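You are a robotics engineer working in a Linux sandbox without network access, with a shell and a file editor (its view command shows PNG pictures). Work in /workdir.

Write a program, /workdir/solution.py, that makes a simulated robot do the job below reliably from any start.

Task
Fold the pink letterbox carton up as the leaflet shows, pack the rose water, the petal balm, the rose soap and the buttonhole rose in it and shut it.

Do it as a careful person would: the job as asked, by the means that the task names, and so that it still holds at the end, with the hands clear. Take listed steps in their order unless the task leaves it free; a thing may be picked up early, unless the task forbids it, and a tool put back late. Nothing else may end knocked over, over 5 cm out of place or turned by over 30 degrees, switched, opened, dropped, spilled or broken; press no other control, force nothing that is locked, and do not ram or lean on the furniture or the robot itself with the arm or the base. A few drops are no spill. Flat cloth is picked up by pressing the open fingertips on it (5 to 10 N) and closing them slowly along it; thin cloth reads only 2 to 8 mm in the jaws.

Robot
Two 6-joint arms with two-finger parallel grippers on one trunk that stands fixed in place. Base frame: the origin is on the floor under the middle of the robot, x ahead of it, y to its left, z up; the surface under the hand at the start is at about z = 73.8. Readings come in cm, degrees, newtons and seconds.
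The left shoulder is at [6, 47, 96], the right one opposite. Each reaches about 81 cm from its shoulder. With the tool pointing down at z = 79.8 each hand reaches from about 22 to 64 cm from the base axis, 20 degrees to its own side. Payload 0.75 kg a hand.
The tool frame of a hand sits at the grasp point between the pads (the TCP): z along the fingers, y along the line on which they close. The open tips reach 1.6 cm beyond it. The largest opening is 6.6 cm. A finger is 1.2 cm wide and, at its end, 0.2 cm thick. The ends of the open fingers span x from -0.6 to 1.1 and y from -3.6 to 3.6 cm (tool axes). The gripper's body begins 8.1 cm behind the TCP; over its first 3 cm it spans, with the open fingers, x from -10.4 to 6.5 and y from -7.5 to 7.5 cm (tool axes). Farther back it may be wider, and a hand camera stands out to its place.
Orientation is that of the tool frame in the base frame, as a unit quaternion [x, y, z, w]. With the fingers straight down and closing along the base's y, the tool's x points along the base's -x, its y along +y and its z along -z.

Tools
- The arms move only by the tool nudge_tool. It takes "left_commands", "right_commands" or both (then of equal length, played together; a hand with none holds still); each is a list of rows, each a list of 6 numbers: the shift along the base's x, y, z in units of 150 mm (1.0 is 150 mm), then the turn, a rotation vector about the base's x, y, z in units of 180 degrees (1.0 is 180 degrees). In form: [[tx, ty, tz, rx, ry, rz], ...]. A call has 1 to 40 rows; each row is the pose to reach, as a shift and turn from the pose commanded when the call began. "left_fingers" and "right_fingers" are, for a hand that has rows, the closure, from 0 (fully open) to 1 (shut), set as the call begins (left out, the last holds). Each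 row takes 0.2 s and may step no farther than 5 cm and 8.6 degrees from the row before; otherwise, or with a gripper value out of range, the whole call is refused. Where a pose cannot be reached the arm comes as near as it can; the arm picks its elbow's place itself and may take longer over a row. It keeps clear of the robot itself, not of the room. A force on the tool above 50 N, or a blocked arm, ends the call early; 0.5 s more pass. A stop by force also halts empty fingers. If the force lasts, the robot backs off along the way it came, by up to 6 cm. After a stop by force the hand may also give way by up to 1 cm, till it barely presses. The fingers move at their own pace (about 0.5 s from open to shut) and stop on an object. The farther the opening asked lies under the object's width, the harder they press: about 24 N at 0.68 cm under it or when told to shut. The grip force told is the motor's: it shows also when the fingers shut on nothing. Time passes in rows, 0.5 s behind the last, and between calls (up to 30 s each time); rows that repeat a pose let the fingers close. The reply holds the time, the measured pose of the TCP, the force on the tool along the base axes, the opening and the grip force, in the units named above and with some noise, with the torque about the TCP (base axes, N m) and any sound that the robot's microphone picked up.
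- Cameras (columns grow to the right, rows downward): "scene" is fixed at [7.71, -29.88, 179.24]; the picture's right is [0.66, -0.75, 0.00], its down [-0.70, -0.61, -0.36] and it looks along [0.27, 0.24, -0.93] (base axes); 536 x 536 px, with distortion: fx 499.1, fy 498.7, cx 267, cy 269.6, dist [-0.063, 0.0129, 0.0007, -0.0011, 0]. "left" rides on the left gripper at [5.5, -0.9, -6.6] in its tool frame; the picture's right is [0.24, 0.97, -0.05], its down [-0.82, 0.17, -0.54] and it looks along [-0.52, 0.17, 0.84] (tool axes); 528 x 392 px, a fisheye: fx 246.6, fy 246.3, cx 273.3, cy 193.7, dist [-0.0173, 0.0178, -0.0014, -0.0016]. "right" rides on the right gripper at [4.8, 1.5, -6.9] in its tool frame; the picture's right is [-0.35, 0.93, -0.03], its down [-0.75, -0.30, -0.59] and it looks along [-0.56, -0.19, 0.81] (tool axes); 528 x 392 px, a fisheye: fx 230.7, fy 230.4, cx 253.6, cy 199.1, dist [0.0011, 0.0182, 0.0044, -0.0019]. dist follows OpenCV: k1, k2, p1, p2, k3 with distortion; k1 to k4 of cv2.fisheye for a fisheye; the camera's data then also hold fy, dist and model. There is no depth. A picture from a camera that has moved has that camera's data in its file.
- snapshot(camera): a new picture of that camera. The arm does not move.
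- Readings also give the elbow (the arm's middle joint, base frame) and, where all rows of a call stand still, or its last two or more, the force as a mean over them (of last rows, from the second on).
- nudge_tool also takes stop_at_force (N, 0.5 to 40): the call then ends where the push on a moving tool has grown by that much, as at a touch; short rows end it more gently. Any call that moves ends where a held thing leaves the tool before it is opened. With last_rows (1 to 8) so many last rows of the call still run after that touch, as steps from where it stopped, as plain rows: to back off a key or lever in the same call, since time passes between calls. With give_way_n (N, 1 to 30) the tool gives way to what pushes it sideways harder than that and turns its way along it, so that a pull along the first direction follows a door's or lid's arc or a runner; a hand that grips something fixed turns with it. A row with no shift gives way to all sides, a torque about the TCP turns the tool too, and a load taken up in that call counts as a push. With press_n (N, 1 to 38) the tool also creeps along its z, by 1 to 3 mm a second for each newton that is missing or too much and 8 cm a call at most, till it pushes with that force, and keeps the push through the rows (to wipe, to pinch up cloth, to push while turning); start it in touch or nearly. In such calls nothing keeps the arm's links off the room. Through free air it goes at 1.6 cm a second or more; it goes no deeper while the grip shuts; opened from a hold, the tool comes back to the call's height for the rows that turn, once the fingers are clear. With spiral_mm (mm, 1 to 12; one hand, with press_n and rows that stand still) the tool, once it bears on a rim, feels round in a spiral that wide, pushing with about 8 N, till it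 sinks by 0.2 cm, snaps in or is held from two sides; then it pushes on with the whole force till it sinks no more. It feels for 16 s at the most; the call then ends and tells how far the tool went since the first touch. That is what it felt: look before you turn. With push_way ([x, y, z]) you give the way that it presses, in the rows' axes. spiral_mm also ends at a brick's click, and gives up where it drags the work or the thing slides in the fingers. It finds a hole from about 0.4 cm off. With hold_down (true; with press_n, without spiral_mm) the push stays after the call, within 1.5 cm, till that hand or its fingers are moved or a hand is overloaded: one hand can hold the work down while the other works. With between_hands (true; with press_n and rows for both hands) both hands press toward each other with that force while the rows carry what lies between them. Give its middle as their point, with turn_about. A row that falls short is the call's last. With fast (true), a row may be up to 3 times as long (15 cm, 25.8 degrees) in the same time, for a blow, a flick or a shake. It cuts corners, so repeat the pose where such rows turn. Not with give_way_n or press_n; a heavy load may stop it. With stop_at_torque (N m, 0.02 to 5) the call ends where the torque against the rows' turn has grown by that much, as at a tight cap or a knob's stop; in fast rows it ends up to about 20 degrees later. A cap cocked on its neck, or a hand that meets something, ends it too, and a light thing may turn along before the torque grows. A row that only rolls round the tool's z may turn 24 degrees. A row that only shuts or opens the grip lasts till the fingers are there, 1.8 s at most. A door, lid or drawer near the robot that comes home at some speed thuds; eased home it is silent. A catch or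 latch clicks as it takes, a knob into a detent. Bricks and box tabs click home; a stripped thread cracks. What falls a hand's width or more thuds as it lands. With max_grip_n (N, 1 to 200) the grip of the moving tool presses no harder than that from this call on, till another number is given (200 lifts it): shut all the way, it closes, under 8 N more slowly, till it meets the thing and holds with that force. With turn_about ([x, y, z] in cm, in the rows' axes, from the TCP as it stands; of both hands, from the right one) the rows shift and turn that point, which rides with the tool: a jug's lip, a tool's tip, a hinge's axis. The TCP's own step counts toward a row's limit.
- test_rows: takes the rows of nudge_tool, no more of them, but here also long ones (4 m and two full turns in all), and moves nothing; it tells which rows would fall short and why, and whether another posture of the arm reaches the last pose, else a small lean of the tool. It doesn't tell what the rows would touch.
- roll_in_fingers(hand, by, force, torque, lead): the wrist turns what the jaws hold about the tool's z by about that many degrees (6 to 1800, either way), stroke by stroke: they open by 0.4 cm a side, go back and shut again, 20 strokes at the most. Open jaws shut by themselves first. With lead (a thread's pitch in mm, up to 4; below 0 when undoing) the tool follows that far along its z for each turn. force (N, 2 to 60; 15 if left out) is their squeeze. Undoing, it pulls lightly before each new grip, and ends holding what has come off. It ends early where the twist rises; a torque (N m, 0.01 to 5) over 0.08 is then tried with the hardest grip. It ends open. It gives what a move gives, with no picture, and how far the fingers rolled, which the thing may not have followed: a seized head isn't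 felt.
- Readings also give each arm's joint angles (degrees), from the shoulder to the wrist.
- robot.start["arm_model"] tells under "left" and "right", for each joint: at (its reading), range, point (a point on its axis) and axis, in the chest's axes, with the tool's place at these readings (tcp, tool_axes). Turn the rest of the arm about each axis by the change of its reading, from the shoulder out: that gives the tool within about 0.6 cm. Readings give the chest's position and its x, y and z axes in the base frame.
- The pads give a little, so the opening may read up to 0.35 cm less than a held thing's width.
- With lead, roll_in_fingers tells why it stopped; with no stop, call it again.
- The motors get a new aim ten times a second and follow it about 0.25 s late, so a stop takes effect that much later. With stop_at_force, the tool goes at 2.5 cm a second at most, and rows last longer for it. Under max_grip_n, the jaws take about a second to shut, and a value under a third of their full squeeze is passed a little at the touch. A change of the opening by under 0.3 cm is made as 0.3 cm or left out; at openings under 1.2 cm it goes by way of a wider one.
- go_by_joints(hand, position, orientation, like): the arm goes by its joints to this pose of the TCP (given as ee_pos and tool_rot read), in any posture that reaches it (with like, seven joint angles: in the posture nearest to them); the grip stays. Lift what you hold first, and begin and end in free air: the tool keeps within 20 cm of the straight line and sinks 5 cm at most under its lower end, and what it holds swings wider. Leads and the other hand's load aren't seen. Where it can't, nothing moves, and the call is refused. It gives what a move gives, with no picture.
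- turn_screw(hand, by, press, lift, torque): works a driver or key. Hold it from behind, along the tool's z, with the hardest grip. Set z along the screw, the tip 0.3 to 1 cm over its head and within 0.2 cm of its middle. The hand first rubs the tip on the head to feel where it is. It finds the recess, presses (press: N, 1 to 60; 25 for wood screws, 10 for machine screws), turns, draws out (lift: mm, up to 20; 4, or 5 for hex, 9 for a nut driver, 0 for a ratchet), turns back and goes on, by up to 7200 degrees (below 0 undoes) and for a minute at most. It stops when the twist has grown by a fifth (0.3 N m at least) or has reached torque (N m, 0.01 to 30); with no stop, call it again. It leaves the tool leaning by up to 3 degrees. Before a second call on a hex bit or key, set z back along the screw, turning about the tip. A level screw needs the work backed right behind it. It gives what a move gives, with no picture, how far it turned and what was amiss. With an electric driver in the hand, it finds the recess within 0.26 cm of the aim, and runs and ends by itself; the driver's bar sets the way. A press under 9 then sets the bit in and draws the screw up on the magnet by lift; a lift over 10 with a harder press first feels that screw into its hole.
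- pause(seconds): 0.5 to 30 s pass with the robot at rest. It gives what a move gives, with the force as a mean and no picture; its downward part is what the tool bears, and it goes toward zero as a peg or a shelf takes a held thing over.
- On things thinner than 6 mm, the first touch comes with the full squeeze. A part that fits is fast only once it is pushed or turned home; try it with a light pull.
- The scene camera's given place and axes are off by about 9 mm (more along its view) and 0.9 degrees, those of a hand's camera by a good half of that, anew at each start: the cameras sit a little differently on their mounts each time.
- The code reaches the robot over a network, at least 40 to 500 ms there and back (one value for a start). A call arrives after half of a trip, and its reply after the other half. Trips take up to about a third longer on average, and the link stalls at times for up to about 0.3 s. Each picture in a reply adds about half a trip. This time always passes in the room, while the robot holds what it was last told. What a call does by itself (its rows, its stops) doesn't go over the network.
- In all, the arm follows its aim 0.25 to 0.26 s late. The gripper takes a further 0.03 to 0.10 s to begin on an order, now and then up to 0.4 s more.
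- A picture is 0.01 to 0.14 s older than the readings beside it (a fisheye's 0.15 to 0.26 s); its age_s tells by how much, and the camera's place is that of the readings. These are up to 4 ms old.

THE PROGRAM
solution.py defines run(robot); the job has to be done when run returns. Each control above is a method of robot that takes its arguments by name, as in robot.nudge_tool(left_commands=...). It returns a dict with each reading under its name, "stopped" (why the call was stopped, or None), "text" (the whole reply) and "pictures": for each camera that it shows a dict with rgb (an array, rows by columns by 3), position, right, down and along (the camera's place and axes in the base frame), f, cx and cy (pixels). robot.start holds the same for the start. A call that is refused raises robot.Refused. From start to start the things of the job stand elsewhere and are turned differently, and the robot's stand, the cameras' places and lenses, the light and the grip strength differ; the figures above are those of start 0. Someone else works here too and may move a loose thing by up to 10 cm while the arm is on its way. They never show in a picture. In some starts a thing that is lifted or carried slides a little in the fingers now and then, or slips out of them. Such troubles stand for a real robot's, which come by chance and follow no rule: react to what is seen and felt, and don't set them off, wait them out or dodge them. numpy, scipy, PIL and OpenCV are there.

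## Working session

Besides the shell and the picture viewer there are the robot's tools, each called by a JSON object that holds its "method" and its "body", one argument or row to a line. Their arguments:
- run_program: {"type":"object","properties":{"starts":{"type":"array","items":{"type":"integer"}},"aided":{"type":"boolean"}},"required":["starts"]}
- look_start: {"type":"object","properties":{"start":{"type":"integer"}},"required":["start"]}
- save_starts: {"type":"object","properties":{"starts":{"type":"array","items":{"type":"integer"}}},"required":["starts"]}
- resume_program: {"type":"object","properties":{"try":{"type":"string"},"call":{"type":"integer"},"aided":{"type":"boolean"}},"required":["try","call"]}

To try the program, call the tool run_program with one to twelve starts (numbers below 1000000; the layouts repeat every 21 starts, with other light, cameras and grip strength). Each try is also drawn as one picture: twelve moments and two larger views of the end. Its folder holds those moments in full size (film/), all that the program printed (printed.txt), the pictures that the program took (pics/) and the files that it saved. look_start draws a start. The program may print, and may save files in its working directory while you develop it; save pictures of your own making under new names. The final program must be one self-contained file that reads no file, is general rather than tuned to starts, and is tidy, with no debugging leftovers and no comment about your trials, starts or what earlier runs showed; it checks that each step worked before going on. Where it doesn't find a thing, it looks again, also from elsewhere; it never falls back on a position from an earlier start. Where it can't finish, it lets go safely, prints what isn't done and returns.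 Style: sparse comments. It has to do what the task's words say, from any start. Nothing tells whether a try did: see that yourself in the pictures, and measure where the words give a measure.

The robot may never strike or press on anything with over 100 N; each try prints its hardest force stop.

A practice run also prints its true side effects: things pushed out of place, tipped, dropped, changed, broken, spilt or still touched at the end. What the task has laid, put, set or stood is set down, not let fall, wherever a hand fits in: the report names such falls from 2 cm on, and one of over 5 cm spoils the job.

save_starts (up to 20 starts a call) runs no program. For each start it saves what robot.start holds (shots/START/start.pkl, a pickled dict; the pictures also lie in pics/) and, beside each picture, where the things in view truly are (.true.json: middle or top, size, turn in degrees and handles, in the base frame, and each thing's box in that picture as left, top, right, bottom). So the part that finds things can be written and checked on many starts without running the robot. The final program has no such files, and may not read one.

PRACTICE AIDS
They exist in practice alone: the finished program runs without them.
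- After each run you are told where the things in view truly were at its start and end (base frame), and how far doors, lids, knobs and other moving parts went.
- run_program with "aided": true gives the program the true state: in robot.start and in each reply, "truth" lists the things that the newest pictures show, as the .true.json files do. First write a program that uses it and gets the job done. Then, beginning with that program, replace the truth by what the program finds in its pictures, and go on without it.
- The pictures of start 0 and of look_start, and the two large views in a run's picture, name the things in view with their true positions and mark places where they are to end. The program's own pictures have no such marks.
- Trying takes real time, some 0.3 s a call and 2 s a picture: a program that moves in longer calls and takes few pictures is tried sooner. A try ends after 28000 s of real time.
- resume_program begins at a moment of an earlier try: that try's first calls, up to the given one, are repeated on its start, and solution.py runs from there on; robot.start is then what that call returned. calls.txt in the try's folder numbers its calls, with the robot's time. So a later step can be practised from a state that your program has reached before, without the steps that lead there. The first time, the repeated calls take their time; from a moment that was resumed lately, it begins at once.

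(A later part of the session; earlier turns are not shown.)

{"method": "run_program", "body": {
  "starts": [216,1010,1012,1016,1017,1018,1020,1021,1022,1023,1025,1026]
}}

```text
start 216: the program ran to its end; ended at 1111 s after 422 calls; force stops 0; side effects: none; picture: runs/102_start216/film.png
truly, at the start (base frame, cm): pink letterbox carton middle [43.1, -16.2, 75.0], turned -5.0 degrees; rose water middle [67.7, 18.5, 76.1], turned 51.0 degrees; pink letterbox carton inside top [43.1, -16.1, 75.1], turned -5.0 degrees; petal balm middle [27.4, -35.7, 76.1], turned -78.0 degrees; rose soap middle [33.7, 18.3, 75.9], turned -154.0 degrees; buttonhole rose middle [40.9, -50.9, 77.4], turned -90.0 degrees; pink letterbox carton left lid wing middle [33.4, 6.3, 75.0], turned to 0.0 degrees (shut 90.0, open 0.0); pink letterbox carton left back ear middle [31.3, -4.3, 75.0], turned to 0.0 degrees (shut 90.0, open 0.0); pink letterbox carton lid middle [45.1, 4.8, 75.0], turned to 0.0 degrees (shut 90.0, open 0.0); pink letterbox carton back wall middle [44.1, -5.4, 75.0], turned to -0.0 degrees (shut 90.0, open 0.0); pink letterbox carton lid flap middle [46.0, 14.6, 75.0], turned to 0.0 degrees (shut 90.0, open 0.0); pink letterbox carton left side middle [30.3, -15.0, 75.0], turned to 0.0 degrees (shut 90.0, open 0.0); pink letterbox carton right lid wing middle [56.8, 4.0, 75.0], turned to 0.0 degrees (shut 90.0, open 0.0); pink letterbox carton wall top middle [41.7, -30.0, 75.0], turned to -0.0 degrees (shut 90.0, open 0.0); pink letterbox carton inner wall middle [41.5, -32.9, 75.0], turned to -0.0 degrees (shut 90.0, open 0.0); pink letterbox carton front wall middle [42.0, -27.0, 75.0], turned to -0.0 degrees (shut 90.0, open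 0.0)
truly, at the end (base frame, cm): pink letterbox carton middle [42.7, -0.2, 75.0], turned 8.0 degrees; pink letterbox carton wall top middle [43.9, -8.0, 80.3], turned to 90.1 degrees (shut 90.0, open 0.0); pink letterbox carton front wall middle [43.9, -8.3, 77.7], turned to 89.5 degrees (shut 90.0, open 0.0); pink letterbox carton inner wall middle [43.8, -7.6, 77.7], turned to 89.1 degrees (shut 90.0, open 0.0); pink letterbox carton lid flap middle [43.8, -7.2, 77.5], turned to 86.4 degrees (shut 90.0, open 0.0); pink letterbox carton back wall middle [41.5, 7.9, 77.7], turned to 88.6 degrees (shut 90.0, open 0.0); pink letterbox carton lid middle [42.6, 0.4, 80.0], turned to 93.5 degrees (shut 90.0, open 0.0); pink letterbox carton left lid wing middle [33.3, -1.3, 78.0], turned to 95.1 degrees (shut 90.0, open 0.0); pink letterbox carton right side middle [52.8, 1.3, 77.7], turned to 89.6 degrees (shut 90.0, open 0.0); pink letterbox carton left side middle [32.7, -1.7, 77.7], turned to 89.7 degrees (shut 90.0, open 0.0); leaflet middle [70.6, -25.4, 88.1], turned -102.0 degrees
truly, parts that move: pink letterbox carton left lid wing turns from 90 (shut) to 0 (open) degrees: 0 at the start, 0 to 165.1 on the way, 95.1 at the end; pink letterbox carton left back ear turns from 90 (shut) to 0 (open) degrees: 0 at the start, -74.1 to 159.4 on the way, 90.1 at the end; pink letterbox carton lid turns from 90 (shut) to 0 (open) degrees: 0 at the start, 0 to 93.5 on the way, 93.5 at the end; pink letterbox carton back wall turns from 90 (shut) to 0 (open) degrees: -0 at the start, -1.4 to 90.5 on the way, 88.6 at the end; pink letterbox carton lid flap turns from 90 (shut) to 0 (open) degrees: 0 at the start, -19.2 to 122 on the way, 86.4 at the end; pink letterbox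 carton left side turns from 90 (shut) to 0 (open) degrees: 0 at the start, 0 to 159.6 on the way, 89.7 at the end; pink letterbox carton right lid wing turns from 90 (shut) to 0 (open) degrees: 0 at the start, 0 to 170.6 on the way, 98.4 at the end; pink letterbox carton wall top turns from 90 (shut) to 0 (open) degrees: -0 at the start, -0 to 97.7 on the way, 90.1 at the end
The carton is folded, packed and shut.

start 1010: the program ran to its end; ended at 1015 s after 461 calls; force stops 0; side effects: none; picture: runs/102_start1010/film.png
truly, at the start (base frame, cm): pink letterbox carton middle [42.8, 0.6, 74.7], turned 142.0 degrees; rose water middle [31.5, 31.8, 75.8], turned -146.0 degrees; pink letterbox carton inside top [42.7, 0.5, 74.9], turned 142.0 degrees; petal balm middle [44.8, 26.7, 75.7], turned 89.0 degrees; rose soap middle [26.9, -43.3, 75.6], turned 26.0 degrees; buttonhole rose middle [43.1, -35.9, 77.1], turned -128.0 degrees; pink letterbox carton lid middle [29.9, -16.1, 74.7], turned to 0.0 degrees (shut 90.0, open 0.0); pink letterbox carton back wall middle [36.2, -7.9, 74.7], turned to -0.0 degrees (shut 90.0, open 0.0); pink letterbox carton left lid wing middle [39.0, -23.5, 74.7], turned to 0.0 degrees (shut 90.0, open 0.0); pink letterbox carton right lid wing middle [20.4, -9.2, 74.7], turned to 0.0 degrees (shut 90.0, open 0.0); pink letterbox carton left back ear middle [46.4, -15.7, 74.7], turned to 0.0 degrees (shut 90.0, open 0.0); pink letterbox carton lid flap middle [23.9, -23.9, 74.7], turned to 0.0 degrees (shut 90.0, open 0.0); pink letterbox carton right back ear middle [26.1, -0.1, 74.7], turned to 0.0 degrees (shut 90.0, open 0.0); pink letterbox carton right side middle [32.7, 8.5, 74.7], turned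 to 0.0 degrees (shut 90.0, open 0.0); pink letterbox carton left side middle [53.0, -7.2, 74.7], turned to 0.0 degrees (shut 90.0, open 0.0); pink letterbox carton right front ear middle [39.3, 17.0, 74.7], turned to -0.0 degrees (shut 90.0, open 0.0)
truly, at the end (base frame, cm): pink letterbox carton middle [43.4, 0.7, 74.7], turned 172.0 degrees; pink letterbox carton wall top middle [44.5, 8.5, 80.0], turned to 92.3 degrees (shut 90.0, open 0.0); pink letterbox carton front wall middle [44.6, 8.8, 77.4], turned to 89.5 degrees (shut 90.0, open 0.0); pink letterbox carton inner wall middle [44.5, 8.1, 77.4], turned to 86.9 degrees (shut 90.0, open 0.0); pink letterbox carton lid flap middle [44.4, 7.7, 77.5], turned to 86.6 degrees (shut 90.0, open 0.0); pink letterbox carton back wall middle [42.2, -7.5, 77.4], turned to 87.7 degrees (shut 90.0, open 0.0); pink letterbox carton lid middle [43.3, 0.0, 79.9], turned to 93.2 degrees (shut 90.0, open 0.0); pink letterbox carton right lid wing middle [34.0, 1.7, 77.8], turned to 96.5 degrees (shut 90.0, open 0.0); pink letterbox carton left side middle [53.5, -0.7, 77.4], turned to 89.7 degrees (shut 90.0, open 0.0); pink letterbox carton right side middle [33.3, 2.2, 77.4], turned to 89.7 degrees (shut 90.0, open 0.0); leaflet middle [74.4, -13.1, 87.8], turned -110.0 degrees
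truly, parts that move: pink letterbox carton lid turns from 90 (shut) to 0 (open) degrees: 0 at the start, -0.1 to 93.2 on the way, 93.2 at the end; pink letterbox carton back wall turns from 90 (shut) to 0 (open) degrees: -0 at the start, -0.3 to 90.5 on the way, 87.7 at the end; pink letterbox carton left lid wing turns from 90 (shut) to 0 (open) degrees: 0 at the start, 0 to 171.8 on the way, 98.8 at the end; pink letterbox carton right lid wing turns from 90 (shut) to 0 (open) degrees: 0 at the start, 0 to 168.1 on the way, 96.5 at the end; pink letterbox carton left back ear turns from 90 (shut) to 0 (open) degrees: 0 at the start, -66.1 to 151.1 on the way, 89.5 at the end; pink letterbox carton lid flap turns from 90 (shut) to 0 (open) degrees: 0 at the start, -17 to 121.1 on the way, 86.6 at the end; pink letterbox carton right back ear turns from 90 (shut) to 0 (open) degrees: 0 at the start, -72.9 to 159.7 on the way, 89.5 at the end; pink letterbox carton right side turns from 90 (shut) to 0 (open) degrees: 0 at the start, 0 to 159.2 on the way, 89.7 at the end
The carton is folded, packed and shut.

start 1012: the program ran to its end; ended at 1213 s after 470 calls; force stops 0; side effects: none; picture: runs/102_start1012/film.png
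truly, at the start (base frame, cm): pink letterbox carton middle [46.2, 5.0, 75.1], turned 179.0 degrees; rose water middle [35.2, 42.7, 76.1], turned -135.0 degrees; pink letterbox carton inside top [46.2, 4.8, 75.2], turned 179.0 degrees; petal balm middle [41.8, 27.6, 76.1], turned -15.0 degrees; rose soap middle [38.8, -44.6, 76.0], turned -132.0 degrees; buttonhole rose middle [50.9, -31.4, 77.5], turned -83.0 degrees; pink letterbox carton right front ear middle [33.6, 16.1, 75.1], turned to -0.0 degrees (shut 90.0, open 0.0); pink letterbox carton right side middle [33.4, 5.3, 75.1], turned to 0.0 degrees (shut 90.0, open 0.0); pink letterbox carton front wall middle [46.4, 15.8, 75.1], turned to -0.0 degrees (shut 90.0, open 0.0); pink letterbox carton right back ear middle [33.2, -5.4, 75.1], turned to 0.0 degrees (shut 90.0, open 0.0); pink letterbox carton right lid wing middle [34.0, -16.2, 75.1], turned to 0.0 degrees (shut 90.0, open 0.0); pink letterbox carton wall top middle [46.5, 18.8, 75.1], turned to -0.0 degrees (shut 90.0, open 0.0); pink letterbox carton inner wall middle [46.6, 21.8, 75.1], turned to -0.0 degrees (shut 90.0, open 0.0); pink letterbox carton lid middle [45.7, -16.1, 75.1], turned to 0.0 degrees (shut 90.0, open 0.0); pink letterbox carton back wall middle [46.0, -5.8, 75.1], turned to -0.0 degrees (shut 90.0, open 0.0); pink letterbox carton lid flap middle [45.5, -25.9, 75.1], turned to 0.0 degrees (shut 90.0, open 0.0)
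truly, at the end (base frame, cm): pink letterbox carton wall top middle [43.6, 9.2, 80.4], turned to 91.7 degrees (shut 90.0, open 0.0); pink letterbox carton lid flap middle [43.4, 8.3, 78.4], turned to 88.1 degrees (shut 90.0, open 0.0); pink letterbox carton front wall middle [43.6, 9.5, 77.7], turned to 89.5 degrees (shut 90.0, open 0.0); pink letterbox carton inner wall middle [43.5, 8.8, 77.7], turned to 87.5 degrees (shut 90.0, open 0.0); pink letterbox carton back wall middle [40.9, -6.7, 77.7], turned to 87.7 degrees (shut 90.0, open 0.0); pink letterbox carton lid middle [42.1, 0.7, 80.5], turned to 91.5 degrees (shut 90.0, open 0.0); pink letterbox carton right lid wing middle [32.8, 2.7, 78.4], turned to 95.8 degrees (shut 90.0, open 0.0); pink letterbox carton left side middle [52.3, -0.3, 77.7], turned to 89.6 degrees (shut 90.0, open 0.0); pink letterbox carton right side middle [32.2, 3.1, 77.7], turned to 89.6 degrees (shut 90.0, open 0.0); leaflet middle [78.3, 5.4, 88.2], turned -95.0 degrees
truly, parts that move: pink letterbox carton right front ear turns from 90 (shut) to 0 (open) degrees: -0 at the start, -66.8 to 147 on the way, 89.6 at the end; pink letterbox carton right side turns from 90 (shut) to 0 (open) degrees: 0 at the start, 0 to 159.2 on the way, 89.6 at the end; pink letterbox carton front wall turns from 90 (shut) to 0 (open) degrees: -0 at the start, -0 to 90.4 on the way, 89.5 at the end; pink letterbox carton right back ear turns from 90 (shut) to 0 (open) degrees: 0 at the start, -72.9 to 159.1 on the way, 91.8 at the end; pink letterbox carton right lid wing turns from 90 (shut) to 0 (open) degrees: 0 at the start, 0 to 165.9 on the way, 95.8 at the end; pink letterbox carton wall top turns from 90 (shut) to 0 (open) degrees: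 -0 at the start, -0 to 96.8 on the way, 91.7 at the end; pink letterbox carton inner wall turns from 90 (shut) to 0 (open) degrees: -0 at the start, -0 to 104.8 on the way, 87.5 at the end; pink letterbox carton lid turns from 90 (shut) to 0 (open) degrees: 0 at the start, -0.1 to 91.5 on the way, 91.5 at the end
The carton is folded, packed and shut.

start 1016: the program ran to its end; ended at 974 s after 394 calls; force stops 0; side effects: none; picture: runs/102_start1016/film.png
truly, at the start (base frame, cm): pink letterbox carton middle [44.7, -16.4, 75.0], turned 42.0 degrees; rose water middle [30.3, -37.9, 76.1], turned -108.0 degrees; pink letterbox carton inside top [44.6, -16.2, 75.1], turned 42.0 degrees; petal balm middle [71.2, 18.6, 76.1], turned -24.0 degrees; rose soap middle [54.5, 38.4, 76.0], turned 159.0 degrees; buttonhole rose middle [41.5, -48.6, 77.4], turned -125.0 degrees; pink letterbox carton right lid wing middle [39.1, 7.4, 75.0], turned to 0.0 degrees (shut 90.0, open 0.0); pink letterbox carton lid middle [30.6, -0.7, 75.0], turned to -0.0 degrees (shut 90.0, open 0.0); pink letterbox carton lid flap middle [24.0, 6.6, 75.0], turned to -0.0 degrees (shut 90.0, open 0.0); pink letterbox carton right back ear middle [47.0, 0.2, 75.0], turned to 0.0 degrees (shut 90.0, open 0.0); pink letterbox carton back wall middle [37.5, -8.3, 75.0], turned to -0.0 degrees (shut 90.0, open 0.0); pink letterbox carton left lid wing middle [21.6, -8.3, 75.0], turned to 0.0 degrees (shut 90.0, open 0.0); pink letterbox carton left front ear middle [42.4, -32.9, 75.0], turned to -0.0 degrees (shut 90.0, open 0.0); pink letterbox carton left back ear middle [28.0, -16.9, 75.0], turned to 0.0 degrees (shut 90.0, open 0.0); pink letterbox carton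 left side middle [35.2, -24.9, 75.0], turned to 0.0 degrees (shut 90.0, open 0.0); pink letterbox carton right side middle [54.2, -7.8, 75.0], turned to -0.0 degrees (shut 90.0, open 0.0)
truly, at the end (base frame, cm): pink letterbox carton wall top middle [43.9, -7.8, 80.3], turned to 91.7 degrees (shut 90.0, open 0.0); pink letterbox carton front wall middle [44.0, -8.2, 77.6], turned to 89.5 degrees (shut 90.0, open 0.0); pink letterbox carton inner wall middle [43.8, -7.5, 77.6], turned to 87.5 degrees (shut 90.0, open 0.0); pink letterbox carton lid flap middle [43.7, -7.0, 77.8], turned to 86.7 degrees (shut 90.0, open 0.0); pink letterbox carton back wall middle [40.5, 7.9, 77.6], turned to 87.7 degrees (shut 90.0, open 0.0); pink letterbox carton lid middle [42.1, 0.5, 80.2], turned to 93.0 degrees (shut 90.0, open 0.0); pink letterbox carton left lid wing middle [32.8, -1.8, 78.1], turned to 93.4 degrees (shut 90.0, open 0.0); pink letterbox carton right side middle [52.2, 2.0, 77.6], turned to 89.7 degrees (shut 90.0, open 0.0); pink letterbox carton left side middle [32.3, -2.3, 77.6], turned to 89.7 degrees (shut 90.0, open 0.0); leaflet middle [81.4, -26.6, 88.1], turned -91.0 degrees
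truly, parts that move: pink letterbox carton right lid wing turns from 90 (shut) to 0 (open) degrees: 0 at the start, 0 to 164.8 on the way, 95.2 at the end; pink letterbox carton lid turns from 90 (shut) to 0 (open) degrees: -0 at the start, -0.2 to 93 on the way, 93 at the end; pink letterbox carton lid flap turns from 90 (shut) to 0 (open) degrees: -0 at the start, -15.5 to 121.9 on the way, 86.7 at the end; pink letterbox carton right back ear turns from 90 (shut) to 0 (open) degrees: 0 at the start, -70.1 to 150.4 on the way, 89.6 at the end; pink letterbox carton back wall turns from 90 (shut) to 0 (open) degrees: -0 at the start, -0.8 to 90.5 on the way, 87.7 at the end; pink letterbox carton left lid wing turns from 90 (shut) to 0 (open) degrees: 0 at the start, -0.1 to 162.7 on the way, 93.4 at the end; pink letterbox carton left front ear turns from 90 (shut) to 0 (open) degrees: -0 at the start, -66.6 to 148.9 on the way, 89.6 at the end; pink letterbox carton left back ear turns from 90 (shut) to 0 (open) degrees: 0 at the start, -73.3 to 172 on the way, 89.9 at the end
The carton is folded, packed and shut.

start 1017: the program ran to its end; ended at 1092 s after 405 calls; force stops 0; side effects: none; picture: runs/102_start1017/film.png
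truly, at the start (base frame, cm): pink letterbox carton middle [42.8, -3.1, 74.4], turned 163.0 degrees; rose water middle [53.7, 34.4, 75.5], turned -56.0 degrees; pink letterbox carton inside top [42.7, -3.2, 74.5], turned 163.0 degrees; petal balm middle [45.5, -41.1, 75.3], turned 11.0 degrees; rose soap middle [30.5, 31.4, 75.3], turned 170.0 degrees; buttonhole rose middle [58.3, -35.6, 77.0], turned -98.0 degrees; pink letterbox carton back wall middle [39.7, -13.4, 74.4], turned to -0.0 degrees (shut 90.0, open 0.0); pink letterbox carton lid middle [36.7, -23.3, 74.4], turned to 0.0 degrees (shut 90.0, open 0.0); pink letterbox carton right back ear middle [27.4, -9.7, 74.4], turned to 0.0 degrees (shut 90.0, open 0.0); pink letterbox carton left back ear middle [52.0, -17.1, 74.4], turned to 0.0 degrees (shut 90.0, open 0.0); pink letterbox carton right lid wing middle [25.4, -20.2, 74.4], turned to 0.0 degrees (shut 90.0, open 0.0); pink letterbox carton left lid wing middle [47.9, -27.0, 74.4], turned to 0.0 degrees (shut 90.0, open 0.0); pink letterbox carton right front ear middle [33.6, 10.9, 74.4], turned to -0.0 degrees (shut 90.0, open 0.0); pink letterbox carton lid flap middle [33.9, -32.7, 74.4], turned to 0.0 degrees (shut 90.0, open 0.0); pink letterbox carton right side middle [30.5, 0.6, 74.4], turned to 0.0 degrees (shut 90.0, open 0.0); pink letterbox carton left side middle [55.1, -6.8, 74.4], turned to 0.0 degrees (shut 90.0, open 0.0)
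truly, at the end (base frame, cm): pink letterbox carton middle [43.2, 0.3, 74.4], turned 171.0 degrees; pink letterbox carton wall top middle [44.4, 8.1, 79.7], turned to 91.3 degrees (shut 90.0, open 0.0); pink letterbox carton front wall middle [44.4, 8.4, 77.0], turned to 89.5 degrees (shut 90.0, open 0.0); pink letterbox carton lid flap middle [44.3, 7.3, 77.4], turned to 87.2 degrees (shut 90.0, open 0.0); pink letterbox carton inner wall middle [44.3, 7.7, 77.0], turned to 87.9 degrees (shut 90.0, open 0.0); pink letterbox carton back wall middle [41.9, -7.8, 77.0], turned to 87.7 degrees (shut 90.0, open 0.0); pink letterbox carton lid middle [43.1, -0.4, 79.6], turned to 92.5 degrees (shut 90.0, open 0.0); pink letterbox carton right lid wing middle [33.8, 1.4, 77.6], turned to 97.3 degrees (shut 90.0, open 0.0); pink letterbox carton left side middle [53.2, -1.3, 77.0], turned to 89.6 degrees (shut 90.0, open 0.0); pink letterbox carton right side middle [33.1, 1.9, 77.0], turned to 89.7 degrees (shut 90.0, open 0.0); leaflet middle [78.2, 9.5, 87.5], turned -83.0 degrees
truly, parts that move: pink letterbox carton back wall turns from 90 (shut) to 0 (open) degrees: -0 at the start, -0.2 to 90.5 on the way, 87.7 at the end; pink letterbox carton lid turns from 90 (shut) to 0 (open) degrees: 0 at the start, -0.2 to 92.5 on the way, 92.5 at the end; pink letterbox carton right back ear turns from 90 (shut) to 0 (open) degrees: 0 at the start, -73.3 to 158.1 on the way, 90.8 at the end; pink letterbox carton left back ear turns from 90 (shut) to 0 (open) degrees: 0 at the start, -66.9 to 157.6 on the way, 90.6 at the end; pink letterbox carton right lid wing turns from 90 (shut) to 0 (open) degrees: 0 at the start, 0 to 168.5 on the way, 97.3 at the end; pink letterbox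 carton left lid wing turns from 90 (shut) to 0 (open) degrees: 0 at the start, 0 to 169.6 on the way, 98.3 at the end; pink letterbox carton right front ear turns from 90 (shut) to 0 (open) degrees: -0 at the start, -66.8 to 150.8 on the way, 89.6 at the end; pink letterbox carton lid flap turns from 90 (shut) to 0 (open) degrees: 0 at the start, -16.6 to 121.4 on the way, 87.2 at the end
The carton is folded, packed and shut.

start 1018: the program ran to its end; ended at 1298 s after 572 calls; force stops 0; side effects: none; picture: runs/102_start1018/film.png
truly, at the start (base frame, cm): pink letterbox carton middle [43.3, -1.0, 74.7], turned 153.0 degrees; rose water middle [41.2, 27.4, 76.0], turned 32.0 degrees; pink letterbox carton inside top [43.3, -1.2, 74.9], turned 153.0 degrees; petal balm middle [29.0, -39.1, 75.7], turned 140.0 degrees; rose soap middle [62.7, 21.4, 75.7], turned 11.0 degrees; buttonhole rose middle [50.7, -40.7, 77.4], turned -74.0 degrees; pink letterbox carton lid middle [33.8, -19.9, 74.7], turned to 0.0 degrees (shut 90.0, open 0.0); pink letterbox carton back wall middle [38.4, -10.7, 74.7], turned to -0.0 degrees (shut 90.0, open 0.0); pink letterbox carton left lid wing middle [44.1, -25.5, 74.7], turned to 0.0 degrees (shut 90.0, open 0.0); pink letterbox carton right front ear middle [36.8, 14.3, 74.7], turned to -0.0 degrees (shut 90.0, open 0.0); pink letterbox carton right side middle [31.9, 4.8, 74.7], turned to 0.0 degrees (shut 90.0, open 0.0); pink letterbox carton left back ear middle [49.9, -16.4, 74.7], turned to 0.0 degrees (shut 90.0, open 0.0); pink letterbox carton lid flap middle [29.3, -28.7, 74.7], turned to 0.0 degrees (shut 90.0, open 0.0); pink letterbox carton right lid wing middle [23.2, -14.9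, 74.7], turned to 0.0 degrees (shut 90.0, open 0.0); pink letterbox carton right back ear middle [27.1, -4.8, 74.7], turned to 0.0 degrees (shut 90.0, open 0.0); pink letterbox carton front wall middle [48.3, 8.6, 74.7], turned to -0.0 degrees (shut 90.0, open 0.0)
truly, at the end (base frame, cm): pink letterbox carton middle [42.3, -0.2, 74.7], turned 172.0 degrees; pink letterbox carton wall top middle [43.4, 7.6, 80.0], turned to 90.9 degrees (shut 90.0, open 0.0); pink letterbox carton front wall middle [43.4, 7.9, 77.4], turned to 89.5 degrees (shut 90.0, open 0.0); pink letterbox carton inner wall middle [43.3, 7.2, 77.4], turned to 88.3 degrees (shut 90.0, open 0.0); pink letterbox carton lid flap middle [43.3, 6.8, 77.4], turned to 87.1 degrees (shut 90.0, open 0.0); pink letterbox carton back wall middle [41.2, -8.3, 77.4], turned to 88.9 degrees (shut 90.0, open 0.0); pink letterbox carton lid middle [42.2, -0.8, 79.8], turned to 92.9 degrees (shut 90.0, open 0.0); pink letterbox carton right lid wing middle [32.9, 0.8, 77.8], turned to 96.9 degrees (shut 90.0, open 0.0); pink letterbox carton left side middle [52.4, -1.6, 77.4], turned to 89.5 degrees (shut 90.0, open 0.0); pink letterbox carton right side middle [32.2, 1.2, 77.4], turned to 89.6 degrees (shut 90.0, open 0.0); leaflet middle [76.0, -6.0, 87.9], turned -110.0 degrees
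truly, parts that move: pink letterbox carton lid turns from 90 (shut) to 0 (open) degrees: 0 at the start, -0.2 to 92.9 on the way, 92.9 at the end; pink letterbox carton back wall turns from 90 (shut) to 0 (open) degrees: -0 at the start, -0.8 to 90.5 on the way, 88.9 at the end; pink letterbox carton left lid wing turns from 90 (shut) to 0 (open) degrees: 0 at the start, 0 to 170 on the way, 98 at the end; pink letterbox carton right front ear turns from 90 (shut) to 0 (open) degrees: -0 at the start, -67.8 to 146.5 on the way, 89.6 at the end; pink letterbox carton right side turns from 90 (shut) to 0 (open) degrees: 0 at the start, 0 to 159.8 on the way, 89.6 at the end; pink letterbox carton left back ear turns from 90 (shut) to 0 (open) degrees: 0 at the start, -66.7 to 158 on the way, 90.8 at the end; pink letterbox carton lid flap turns from 90 (shut) to 0 (open) degrees: 0 at the start, -17.3 to 122.6 on the way, 87.1 at the end; pink letterbox carton right lid wing turns from 90 (shut) to 0 (open) degrees: 0 at the start, 0 to 168.5 on the way, 96.9 at the end
The carton is folded, packed and shut.

start 1020: the program ran to its end; ended at 877 s after 400 calls; force stops 0; side effects: none; picture: runs/102_start1020/film.png
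truly, at the start (base frame, cm): pink letterbox carton middle [41.9, 7.8, 74.6], turned 175.0 degrees; rose water middle [33.0, -41.8, 75.7], turned -172.0 degrees; pink letterbox carton inside top [41.9, 7.7, 74.7], turned 175.0 degrees; petal balm middle [43.8, 39.6, 75.6], turned 111.0 degrees; rose soap middle [33.0, 40.1, 75.6], turned -65.0 degrees; buttonhole rose middle [54.4, -24.3, 76.6], turned -95.0 degrees; pink letterbox carton right lid wing middle [28.5, -12.6, 74.6], turned to 0.0 degrees (shut 90.0, open 0.0); pink letterbox carton lid middle [40.2, -13.2, 74.6], turned to 0.0 degrees (shut 90.0, open 0.0); pink letterbox carton back wall middle [41.1, -2.9, 74.6], turned to -0.0 degrees (shut 90.0, open 0.0); pink letterbox carton right back ear middle [28.3, -1.8, 74.6], turned to 0.0 degrees (shut 90.0, open 0.0); pink letterbox carton lid flap middle [39.4, -23.0, 74.6], turned to 0.0 degrees (shut 90.0, open 0.0); pink letterbox carton right front ear middle [30.1, 19.6, 74.6], turned to -0.0 degrees (shut 90.0, open 0.0); pink letterbox carton right side middle [29.2, 8.9, 74.6], turned to 0.0 degrees (shut 90.0, open 0.0); pink letterbox carton left lid wing middle [51.9, -14.5, 74.6], turned to 0.0 degrees (shut 90.0, open 0.0); pink letterbox carton left back ear middle [53.8, -3.9, 74.6], turned to 0.0 degrees (shut 90.0, open 0.0); pink letterbox carton front wall middle [42.8, 18.6, 74.6], turned to -0.0 degrees (shut 90.0, open 0.0)
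truly, at the end (base frame, cm): pink letterbox carton wall top middle [43.9, 7.9, 79.9], turned to 92.1 degrees (shut 90.0, open 0.0); pink letterbox carton front wall middle [44.0, 8.3, 77.2], turned to 89.5 degrees (shut 90.0, open 0.0); pink letterbox carton inner wall middle [43.8, 7.6, 77.2], turned to 87.1 degrees (shut 90.0, open 0.0); pink letterbox carton lid flap middle [43.8, 7.1, 77.3], turned to 86.2 degrees (shut 90.0, open 0.0); pink letterbox carton back wall middle [41.0, -7.9, 77.2], turned to 87.7 degrees (shut 90.0, open 0.0); pink letterbox carton lid middle [42.4, -0.5, 79.7], turned to 93.5 degrees (shut 90.0, open 0.0); pink letterbox carton right lid wing middle [33.0, 1.5, 77.7], turned to 94.5 degrees (shut 90.0, open 0.0); pink letterbox carton left side middle [52.5, -1.6, 77.2], turned to 89.7 degrees (shut 90.0, open 0.0); pink letterbox carton right side middle [32.5, 2.0, 77.2], turned to 89.7 degrees (shut 90.0, open 0.0); leaflet middle [72.4, 10.4, 87.7], turned -85.0 degrees
truly, parts that move: pink letterbox carton right lid wing turns from 90 (shut) to 0 (open) degrees: 0 at the start, 0 to 164.5 on the way, 94.5 at the end; pink letterbox carton lid turns from 90 (shut) to 0 (open) degrees: 0 at the start, -0.1 to 93.5 on the way, 93.5 at the end; pink letterbox carton back wall turns from 90 (shut) to 0 (open) degrees: -0 at the start, -0.4 to 90.5 on the way, 87.7 at the end; pink letterbox carton right back ear turns from 90 (shut) to 0 (open) degrees: 0 at the start, -73.9 to 152.5 on the way, 89.4 at the end; pink letterbox carton lid flap turns from 90 (shut) to 0 (open) degrees: 0 at the start, -16.1 to 121.7 on the way, 86.2 at the end; pink letterbox carton right front ear turns from 90 (shut) to 0 (open) degrees: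 -0 at the start, -66.9 to 148.6 on the way, 89.6 at the end; pink letterbox carton right side turns from 90 (shut) to 0 (open) degrees: 0 at the start, 0 to 159.6 on the way, 89.7 at the end; pink letterbox carton left lid wing turns from 90 (shut) to 0 (open) degrees: 0 at the start, -0.2 to 169.9 on the way, 97.8 at the end
The carton is folded, packed and shut.

start 1021: the program ran to its end; ended at 1101 s after 446 calls; force stops 0; side effects: none; picture: runs/102_start1021/film.png
truly, at the start (base frame, cm): pink letterbox carton middle [41.9, 3.8, 74.9], turned -169.0 degrees; rose water middle [43.1, -36.2, 76.2], turned -99.0 degrees; pink letterbox carton inside top [41.9, 3.6, 75.1], turned -169.0 degrees; petal balm middle [59.2, 27.6, 76.1], turned 40.0 degrees; rose soap middle [26.5, 28.4, 75.8], turned -141.0 degrees; buttonhole rose middle [57.6, -31.2, 77.6], turned -117.0 degrees; pink letterbox carton right front ear middle [27.3, 11.9, 74.9], turned to -0.0 degrees (shut 90.0, open 0.0); pink letterbox carton front wall middle [39.8, 14.4, 74.9], turned to -0.0 degrees (shut 90.0, open 0.0); pink letterbox carton wall top middle [39.3, 17.4, 74.9], turned to -0.0 degrees (shut 90.0, open 0.0); pink letterbox carton inner wall middle [38.7, 20.2, 74.9], turned to -0.0 degrees (shut 90.0, open 0.0); pink letterbox carton right side middle [29.3, 1.4, 74.9], turned to 0.0 degrees (shut 90.0, open 0.0); pink letterbox carton right back ear middle [31.3, -9.2, 74.9], turned to 0.0 degrees (shut 90.0, open 0.0); pink letterbox carton right lid wing middle [34.4, -19.5, 74.9], turned to 0.0 degrees (shut 90.0, open 0.0); pink letterbox carton left front ear middle [52.4, 16.8, 74.9], turned to -0.0 degrees (shut 90.0, open 0.0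); pink letterbox carton left side middle [54.5, 6.2, 74.9], turned to 0.0 degrees (shut 90.0, open 0.0); pink letterbox carton back wall middle [43.9, -6.8, 74.9], turned to -0.0 degrees (shut 90.0, open 0.0)
truly, at the end (base frame, cm): pink letterbox carton middle [42.5, 0.9, 74.9], turned 170.0 degrees; pink letterbox carton wall top middle [43.8, 8.6, 80.3], turned to 85.7 degrees (shut 90.0, open 0.0); pink letterbox carton front wall middle [43.9, 8.9, 77.6], turned to 89.5 degrees (shut 90.0, open 0.0); pink letterbox carton lid flap middle [43.7, 7.8, 78.1], turned to 87.5 degrees (shut 90.0, open 0.0); pink letterbox carton inner wall middle [43.8, 8.2, 77.7], turned to 93.5 degrees (shut 90.0, open 0.0); pink letterbox carton lid middle [42.3, 0.2, 80.3], turned to 92.2 degrees (shut 90.0, open 0.0); pink letterbox carton back wall middle [41.0, -7.3, 77.6], turned to 87.6 degrees (shut 90.0, open 0.0); pink letterbox carton right lid wing middle [33.1, 2.1, 78.2], turned to 96.3 degrees (shut 90.0, open 0.0); pink letterbox carton left side middle [52.5, -0.9, 77.6], turned to 89.4 degrees (shut 90.0, open 0.0); pink letterbox carton right side middle [32.4, 2.6, 77.6], turned to 89.5 degrees (shut 90.0, open 0.0); leaflet middle [72.9, 0.6, 88.1], turned -80.0 degrees
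truly, parts that move: pink letterbox carton right front ear turns from 90 (shut) to 0 (open) degrees: -0 at the start, -67.9 to 149.5 on the way, 89.6 at the end; pink letterbox carton front wall turns from 90 (shut) to 0 (open) degrees: -0 at the start, -0 to 90.5 on the way, 89.5 at the end; pink letterbox carton wall top turns from 90 (shut) to 0 (open) degrees: -0 at the start, -0 to 90.7 on the way, 85.7 at the end; pink letterbox carton inner wall turns from 90 (shut) to 0 (open) degrees: -0 at the start, -0 to 126.6 on the way, 93.5 at the end; pink letterbox carton right side turns from 90 (shut) to 0 (open) degrees: 0 at the start, 0 to 159.7 on the way, 89.5 at the end; pink letterbox carton right back ear turns from 90 (shut) to 0 (open) degrees: 0 at the start, -74.2 to 151.7 on the way, 89.5 at the end; pink letterbox carton right lid wing turns from 90 (shut) to 0 (open) degrees: 0 at the start, 0 to 167.2 on the way, 96.3 at the end; pink letterbox carton left front ear turns from 90 (shut) to 0 (open) degrees: -0 at the start, -62.1 to 149.6 on the way, 89.6 at the end
The carton is folded, packed and shut.

start 1022: the program ran to its end; ended at 1152 s after 444 calls; force stops 0; side effects: none; picture: runs/102_start1022/film.png
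truly, at the start (base frame, cm): pink letterbox carton middle [42.5, 0.4, 74.3], turned -178.0 degrees; rose water middle [43.6, 39.8, 75.5], turned 146.0 degrees; pink letterbox carton inside top [42.5, 0.3, 74.5], turned -178.0 degrees; petal balm middle [62.7, 25.8, 75.4], turned -16.0 degrees; rose soap middle [39.6, -45.1, 75.3], turned 66.0 degrees; buttonhole rose middle [39.2, -37.1, 76.2], turned 78.0 degrees; pink letterbox carton right front ear middle [29.3, 10.7, 74.3], turned to -0.0 degrees (shut 90.0, open 0.0); pink letterbox carton front wall middle [42.1, 11.2, 74.3], turned to -0.0 degrees (shut 90.0, open 0.0); pink letterbox carton wall top middle [42.0, 14.2, 74.3], turned to -0.0 degrees (shut 90.0, open 0.0); pink letterbox carton inner wall middle [41.9, 17.2, 74.3], turned to -0.0 degrees (shut 90.0, open 0.0); pink letterbox carton right side middle [29.7, 0.0, 74.3], turned to 0.0 degrees (shut 90.0, open 0.0); pink letterbox carton right back ear middle [30.1, -10.8, 74.3], turned to 0.0 degrees (shut 90.0, open 0.0); pink letterbox carton right lid wing middle [31.5, -21.4, 74.3], turned to 0.0 degrees (shut 90.0, open 0.0); pink letterbox carton back wall middle [42.9, -10.4, 74.3], turned to -0.0 degrees (shut 90.0, open 0.0); pink letterbox carton lid middle [43.2, -20.7, 74.3], turned to 0.0 degrees (shut 90.0, open 0.0); pink letterbox carton left front ear middle [54.9, 11.6, 74.3], turned to -0.0 degrees (shut 90.0, open 0.0)
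truly, at the end (base frame, cm): pink letterbox carton wall top middle [43.8, 8.0, 79.7], turned to 79.3 degrees (shut 90.0, open 0.0); pink letterbox carton front wall middle [43.8, 8.3, 77.0], turned to 89.6 degrees (shut 90.0, open 0.0); pink letterbox carton lid flap middle [43.6, 7.2, 77.5], turned to 87.8 degrees (shut 90.0, open 0.0); pink letterbox carton inner wall middle [43.7, 7.6, 77.2], turned to 99.8 degrees (shut 90.0, open 0.0); pink letterbox carton back wall middle [41.1, -7.9, 77.0], turned to 87.6 degrees (shut 90.0, open 0.0); pink letterbox carton lid middle [42.4, -0.5, 79.7], turned to 91.9 degrees (shut 90.0, open 0.0); pink letterbox carton right lid wing middle [33.0, 1.5, 77.7], turned to 93.9 degrees (shut 90.0, open 0.0); pink letterbox carton left side middle [52.5, -1.4, 77.0], turned to 89.4 degrees (shut 90.0, open 0.0); pink letterbox carton right side middle [32.4, 1.9, 77.0], turned to 89.4 degrees (shut 90.0, open 0.0); leaflet middle [75.5, -9.0, 87.5], turned -87.0 degrees
truly, parts that move: pink letterbox carton right front ear turns from 90 (shut) to 0 (open) degrees: -0 at the start, -68.4 to 147.6 on the way, 89.6 at the end; pink letterbox carton front wall turns from 90 (shut) to 0 (open) degrees: -0 at the start, -0 to 90.6 on the way, 89.6 at the end; pink letterbox carton wall top turns from 90 (shut) to 0 (open) degrees: -0 at the start, -0 to 83.6 on the way, 79.3 at the end; pink letterbox carton inner wall turns from 90 (shut) to 0 (open) degrees: -0 at the start, -0 to 126.4 on the way, 99.8 at the end; pink letterbox carton right side turns from 90 (shut) to 0 (open) degrees: 0 at the start, 0 to 159.5 on the way, 89.4 at the end; pink letterbox carton right back ear turns from 90 (shut) to 0 (open) degrees: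 0 at the start, -73.8 to 155.3 on the way, 89.5 at the end; pink letterbox carton right lid wing turns from 90 (shut) to 0 (open) degrees: 0 at the start, -0.1 to 162.8 on the way, 93.9 at the end; pink letterbox carton back wall turns from 90 (shut) to 0 (open) degrees: -0 at the start, -0.9 to 90.5 on the way, 87.6 at the end
The carton is folded, packed and shut.

start 1023: the program ran to its end; ended at 1002 s after 389 calls; force stops 0; side effects: none; picture: runs/102_start1023/film.png
truly, at the start (base frame, cm): pink letterbox carton middle [41.9, -0.3, 73.9], turned -159.0 degrees; rose water middle [38.0, 29.8, 75.0], turned -14.0 degrees; pink letterbox carton inside top [41.9, -0.4, 74.0], turned -159.0 degrees; petal balm middle [35.1, 39.8, 75.0], turned 62.0 degrees; rose soap middle [61.5, -33.2, 74.9], turned 167.0 degrees; buttonhole rose middle [48.0, -44.7, 76.7], turned -100.0 degrees; pink letterbox carton right back ear middle [33.8, -14.9, 73.9], turned to 0.0 degrees (shut 90.0, open 0.0); pink letterbox carton inner wall middle [35.9, 15.4, 73.9], turned to -0.0 degrees (shut 90.0, open 0.0); pink letterbox carton wall top middle [36.9, 12.6, 73.9], turned to -0.0 degrees (shut 90.0, open 0.0); pink letterbox carton right side middle [29.9, -4.8, 73.9], turned to 0.0 degrees (shut 90.0, open 0.0); pink letterbox carton front wall middle [38.0, 9.8, 73.9], turned to -0.0 degrees (shut 90.0, open 0.0); pink letterbox carton right lid wing middle [38.6, -24.5, 73.9], turned to 0.0 degrees (shut 90.0, open 0.0); pink letterbox carton back wall middle [45.7, -10.4, 73.9], turned to -0.0 degrees (shut 90.0, open 0.0); pink letterbox carton left front ear middle [50.0, 14.3, 73.9], turned to -0.0 degrees (shut 90.0, open 0.0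); pink letterbox carton right front ear middle [26.1, 5.2, 73.9], turned to -0.0 degrees (shut 90.0, open 0.0); pink letterbox carton lid middle [49.4, -20.0, 73.9], turned to 0.0 degrees (shut 90.0, open 0.0)
truly, at the end (base frame, cm): pink letterbox carton middle [43.1, 0.1, 73.9], turned 173.0 degrees; pink letterbox carton wall top middle [44.1, 7.9, 79.2], turned to 91.6 degrees (shut 90.0, open 0.0); pink letterbox carton front wall middle [44.1, 8.2, 76.6], turned to 89.5 degrees (shut 90.0, open 0.0); pink letterbox carton inner wall middle [44.0, 7.5, 76.6], turned to 87.7 degrees (shut 90.0, open 0.0); pink letterbox carton lid flap middle [44.0, 7.0, 76.3], turned to 85.1 degrees (shut 90.0, open 0.0); pink letterbox carton back wall middle [42.0, -8.1, 76.6], turned to 87.8 degrees (shut 90.0, open 0.0); pink letterbox carton lid middle [43.0, -0.6, 78.9], turned to 94.6 degrees (shut 90.0, open 0.0); pink letterbox carton right lid wing middle [33.5, 0.9, 76.8], turned to 93.1 degrees (shut 90.0, open 0.0); pink letterbox carton left side middle [53.1, -1.2, 76.6], turned to 90.2 degrees (shut 90.0, open 0.0); pink letterbox carton right side middle [33.0, 1.4, 76.6], turned to 89.7 degrees (shut 90.0, open 0.0); leaflet middle [75.6, -7.4, 87.0], turned -89.0 degrees
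truly, parts that move: pink letterbox carton right back ear turns from 90 (shut) to 0 (open) degrees: 0 at the start, -73.2 to 154 on the way, 89.4 at the end; pink letterbox carton inner wall turns from 90 (shut) to 0 (open) degrees: -0 at the start, -0 to 107.5 on the way, 87.7 at the end; pink letterbox carton wall top turns from 90 (shut) to 0 (open) degrees: -0 at the start, -0 to 98.3 on the way, 91.6 at the end; pink letterbox carton right side turns from 90 (shut) to 0 (open) degrees: 0 at the start, 0 to 159.3 on the way, 89.7 at the end; pink letterbox carton front wall turns from 90 (shut) to 0 (open) degrees: -0 at the start, -0 to 90.5 on the way, 89.5 at the end; pink letterbox carton right lid wing turns from 90 (shut) to 0 (open) degrees: 0 at the start, 0 to 161.7 on the way, 93.1 at the end; pink letterbox carton back wall turns from 90 (shut) to 0 (open) degrees: -0 at the start, -0 to 89.2 on the way, 87.8 at the end; pink letterbox carton left front ear turns from 90 (shut) to 0 (open) degrees: -0 at the start, -63.1 to 146.8 on the way, 89.6 at the end
The carton is folded, packed and shut.

start 1025: the program ran to its end; ended at 1065 s after 421 calls; force stops 0; side effects: none; picture: runs/102_start1025/film.png
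truly, at the start (base frame, cm): pink letterbox carton middle [41.4, -0.9, 75.0], turned 161.0 degrees; rose water middle [65.5, 27.5, 76.1], turned -113.0 degrees; pink letterbox carton inside top [41.3, -1.0, 75.2], turned 161.0 degrees; petal balm middle [44.8, 22.6, 76.1], turned -112.0 degrees; rose soap middle [29.9, -48.7, 76.0], turned -95.0 degrees; buttonhole rose middle [54.7, -30.8, 77.7], turned -64.0 degrees; pink letterbox carton right front ear middle [32.7, 13.4, 75.0], turned to -0.0 degrees (shut 90.0, open 0.0); pink letterbox carton right side middle [29.2, 3.2, 75.0], turned to 0.0 degrees (shut 90.0, open 0.0); pink letterbox carton lid middle [34.6, -20.9, 75.0], turned to 0.0 degrees (shut 90.0, open 0.0); pink letterbox carton front wall middle [44.9, 9.4, 75.0], turned to -0.0 degrees (shut 90.0, open 0.0); pink letterbox carton wall top middle [45.8, 12.2, 75.0], turned to -0.0 degrees (shut 90.0, open 0.0); pink letterbox carton inner wall middle [46.7, 15.0, 75.0], turned to -0.0 degrees (shut 90.0, open 0.0); pink letterbox carton lid flap middle [31.5, -30.2, 75.0], turned to 0.0 degrees (shut 90.0, open 0.0); pink letterbox carton left lid wing middle [45.6, -25.0, 75.0], turned to 0.0 degrees (shut 90.0, open 0.0); pink letterbox carton back wall middle [37.9, -11.1, 75.0], turned to -0.0 degrees (shut 90.0, open 0.0); pink letterbox carton right lid wing middle [23.4, -17.5, 75.0], turned to 0.0 degrees (shut 90.0, open 0.0)
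truly, at the end (base frame, cm): pink letterbox carton middle [42.5, -0.5, 75.0], turned 169.0 degrees; pink letterbox carton wall top middle [44.0, 7.3, 80.3], turned to 91.6 degrees (shut 90.0, open 0.0); pink letterbox carton front wall middle [44.0, 7.6, 77.7], turned to 89.5 degrees (shut 90.0, open 0.0); pink letterbox carton inner wall middle [43.9, 6.9, 77.7], turned to 87.6 degrees (shut 90.0, open 0.0); pink letterbox carton lid flap middle [43.8, 6.4, 77.9], turned to 86.7 degrees (shut 90.0, open 0.0); pink letterbox carton back wall middle [41.0, -8.6, 77.7], turned to 87.7 degrees (shut 90.0, open 0.0); pink letterbox carton lid middle [42.4, -1.2, 80.2], turned to 93.1 degrees (shut 90.0, open 0.0); pink letterbox carton right lid wing middle [33.1, 0.9, 78.2], turned to 95.7 degrees (shut 90.0, open 0.0); pink letterbox carton left side middle [52.5, -2.3, 77.7], turned to 89.7 degrees (shut 90.0, open 0.0); pink letterbox carton right side middle [32.5, 1.4, 77.7], turned to 89.7 degrees (shut 90.0, open 0.0); leaflet middle [76.9, -3.6, 88.1], turned -87.0 degrees
truly, parts that move: pink letterbox carton right front ear turns from 90 (shut) to 0 (open) degrees: -0 at the start, -67.3 to 153.1 on the way, 89.6 at the end; pink letterbox carton right side turns from 90 (shut) to 0 (open) degrees: 0 at the start, 0 to 159.5 on the way, 89.7 at the end; pink letterbox carton lid turns from 90 (shut) to 0 (open) degrees: 0 at the start, -0.1 to 93.1 on the way, 93.1 at the end; pink letterbox carton front wall turns from 90 (shut) to 0 (open) degrees: -0 at the start, -0 to 90.5 on the way, 89.5 at the end; pink letterbox carton wall top turns from 90 (shut) to 0 (open) degrees: -0 at the start, -0 to 98.3 on the way, 91.6 at the end; pink letterbox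 carton inner wall turns from 90 (shut) to 0 (open) degrees: -0 at the start, -0 to 106.9 on the way, 87.6 at the end; pink letterbox carton lid flap turns from 90 (shut) to 0 (open) degrees: 0 at the start, -17.3 to 121.1 on the way, 86.7 at the end; pink letterbox carton left lid wing turns from 90 (shut) to 0 (open) degrees: 0 at the start, 0 to 170.6 on the way, 98.5 at the end
The carton is folded, packed and shut.

start 1026: the program ran to its end; ended at 1181 s after 460 calls; force stops 0; side effects: none; picture: runs/102_start1026/film.png
truly, at the start (base frame, cm): pink letterbox carton middle [43.1, 5.2, 73.4], turned 168.0 degrees; rose water middle [54.3, 25.4, 74.4], turned -127.0 degrees; pink letterbox carton inside top [43.1, 5.0, 73.5], turned 168.0 degrees; petal balm middle [46.7, 34.1, 74.5], turned -74.0 degrees; rose soap middle [41.2, -40.8, 74.4], turned 105.0 degrees; buttonhole rose middle [53.7, -44.0, 75.4], turned -76.0 degrees; pink letterbox carton right front ear middle [32.8, 18.3, 73.4], turned to -0.0 degrees (shut 90.0, open 0.0); pink letterbox carton wall top middle [45.9, 18.7, 73.4], turned to -0.0 degrees (shut 90.0, open 0.0); pink letterbox carton front wall middle [45.3, 15.8, 73.4], turned to -0.0 degrees (shut 90.0, open 0.0); pink letterbox carton inner wall middle [46.5, 21.6, 73.4], turned to -0.0 degrees (shut 90.0, open 0.0); pink letterbox carton right side middle [30.6, 7.8, 73.4], turned to 0.0 degrees (shut 90.0, open 0.0); pink letterbox carton right lid wing middle [27.2, -13.4, 73.4], turned to 0.0 degrees (shut 90.0, open 0.0); pink letterbox carton lid middle [38.8, -15.5, 73.4], turned to -0.0 degrees (shut 90.0, open 0.0); pink letterbox carton back wall middle [40.9, -5.4, 73.4], turned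 to -0.0 degrees (shut 90.0, open 0.0); pink letterbox carton right back ear middle [28.4, -2.7, 73.4], turned to 0.0 degrees (shut 90.0, open 0.0); pink letterbox carton lid flap middle [36.8, -25.1, 73.4], turned to 0.0 degrees (shut 90.0, open 0.0)
truly, at the end (base frame, cm): pink letterbox carton wall top middle [44.9, 8.0, 78.7], turned to 91.9 degrees (shut 90.0, open 0.0); pink letterbox carton front wall middle [44.9, 8.3, 76.0], turned to 89.5 degrees (shut 90.0, open 0.0); pink letterbox carton lid flap middle [44.7, 7.2, 76.4], turned to 87.3 degrees (shut 90.0, open 0.0); pink letterbox carton inner wall middle [44.8, 7.6, 76.0], turned to 87.3 degrees (shut 90.0, open 0.0); pink letterbox carton lid middle [43.5, -0.5, 78.7], turned to 92.4 degrees (shut 90.0, open 0.0); pink letterbox carton back wall middle [42.2, -7.9, 76.0], turned to 87.6 degrees (shut 90.0, open 0.0); pink letterbox carton right lid wing middle [34.2, 1.4, 76.6], turned to 95.5 degrees (shut 90.0, open 0.0); pink letterbox carton left side middle [53.6, -1.4, 76.0], turned to 89.7 degrees (shut 90.0, open 0.0); pink letterbox carton right side middle [33.6, 1.9, 76.0], turned to 89.7 degrees (shut 90.0, open 0.0); leaflet middle [75.7, 3.2, 86.5], turned -94.0 degrees
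truly, parts that move: pink letterbox carton right front ear turns from 90 (shut) to 0 (open) degrees: -0 at the start, -68.1 to 150.5 on the way, 89.6 at the end; pink letterbox carton wall top turns from 90 (shut) to 0 (open) degrees: -0 at the start, -0 to 97.6 on the way, 91.9 at the end; pink letterbox carton front wall turns from 90 (shut) to 0 (open) degrees: -0 at the start, -0 to 90.5 on the way, 89.5 at the end; pink letterbox carton inner wall turns from 90 (shut) to 0 (open) degrees: -0 at the start, -0 to 107.4 on the way, 87.3 at the end; pink letterbox carton right side turns from 90 (shut) to 0 (open) degrees: 0 at the start, 0 to 159.7 on the way, 89.7 at the end; pink letterbox carton right lid wing turns from 90 (shut) to 0 (open) degrees: 0 at the start, 0 to 165.7 on the way, 95.5 at the end; pink letterbox carton lid turns from 90 (shut) to 0 (open) degrees: -0 at the start, -0.1 to 92.4 on the way, 92.4 at the end; pink letterbox carton back wall turns from 90 (shut) to 0 (open) degrees: -0 at the start, -1.1 to 90.5 on the way, 87.6 at the end
The carton is folded, packed and shut.
```

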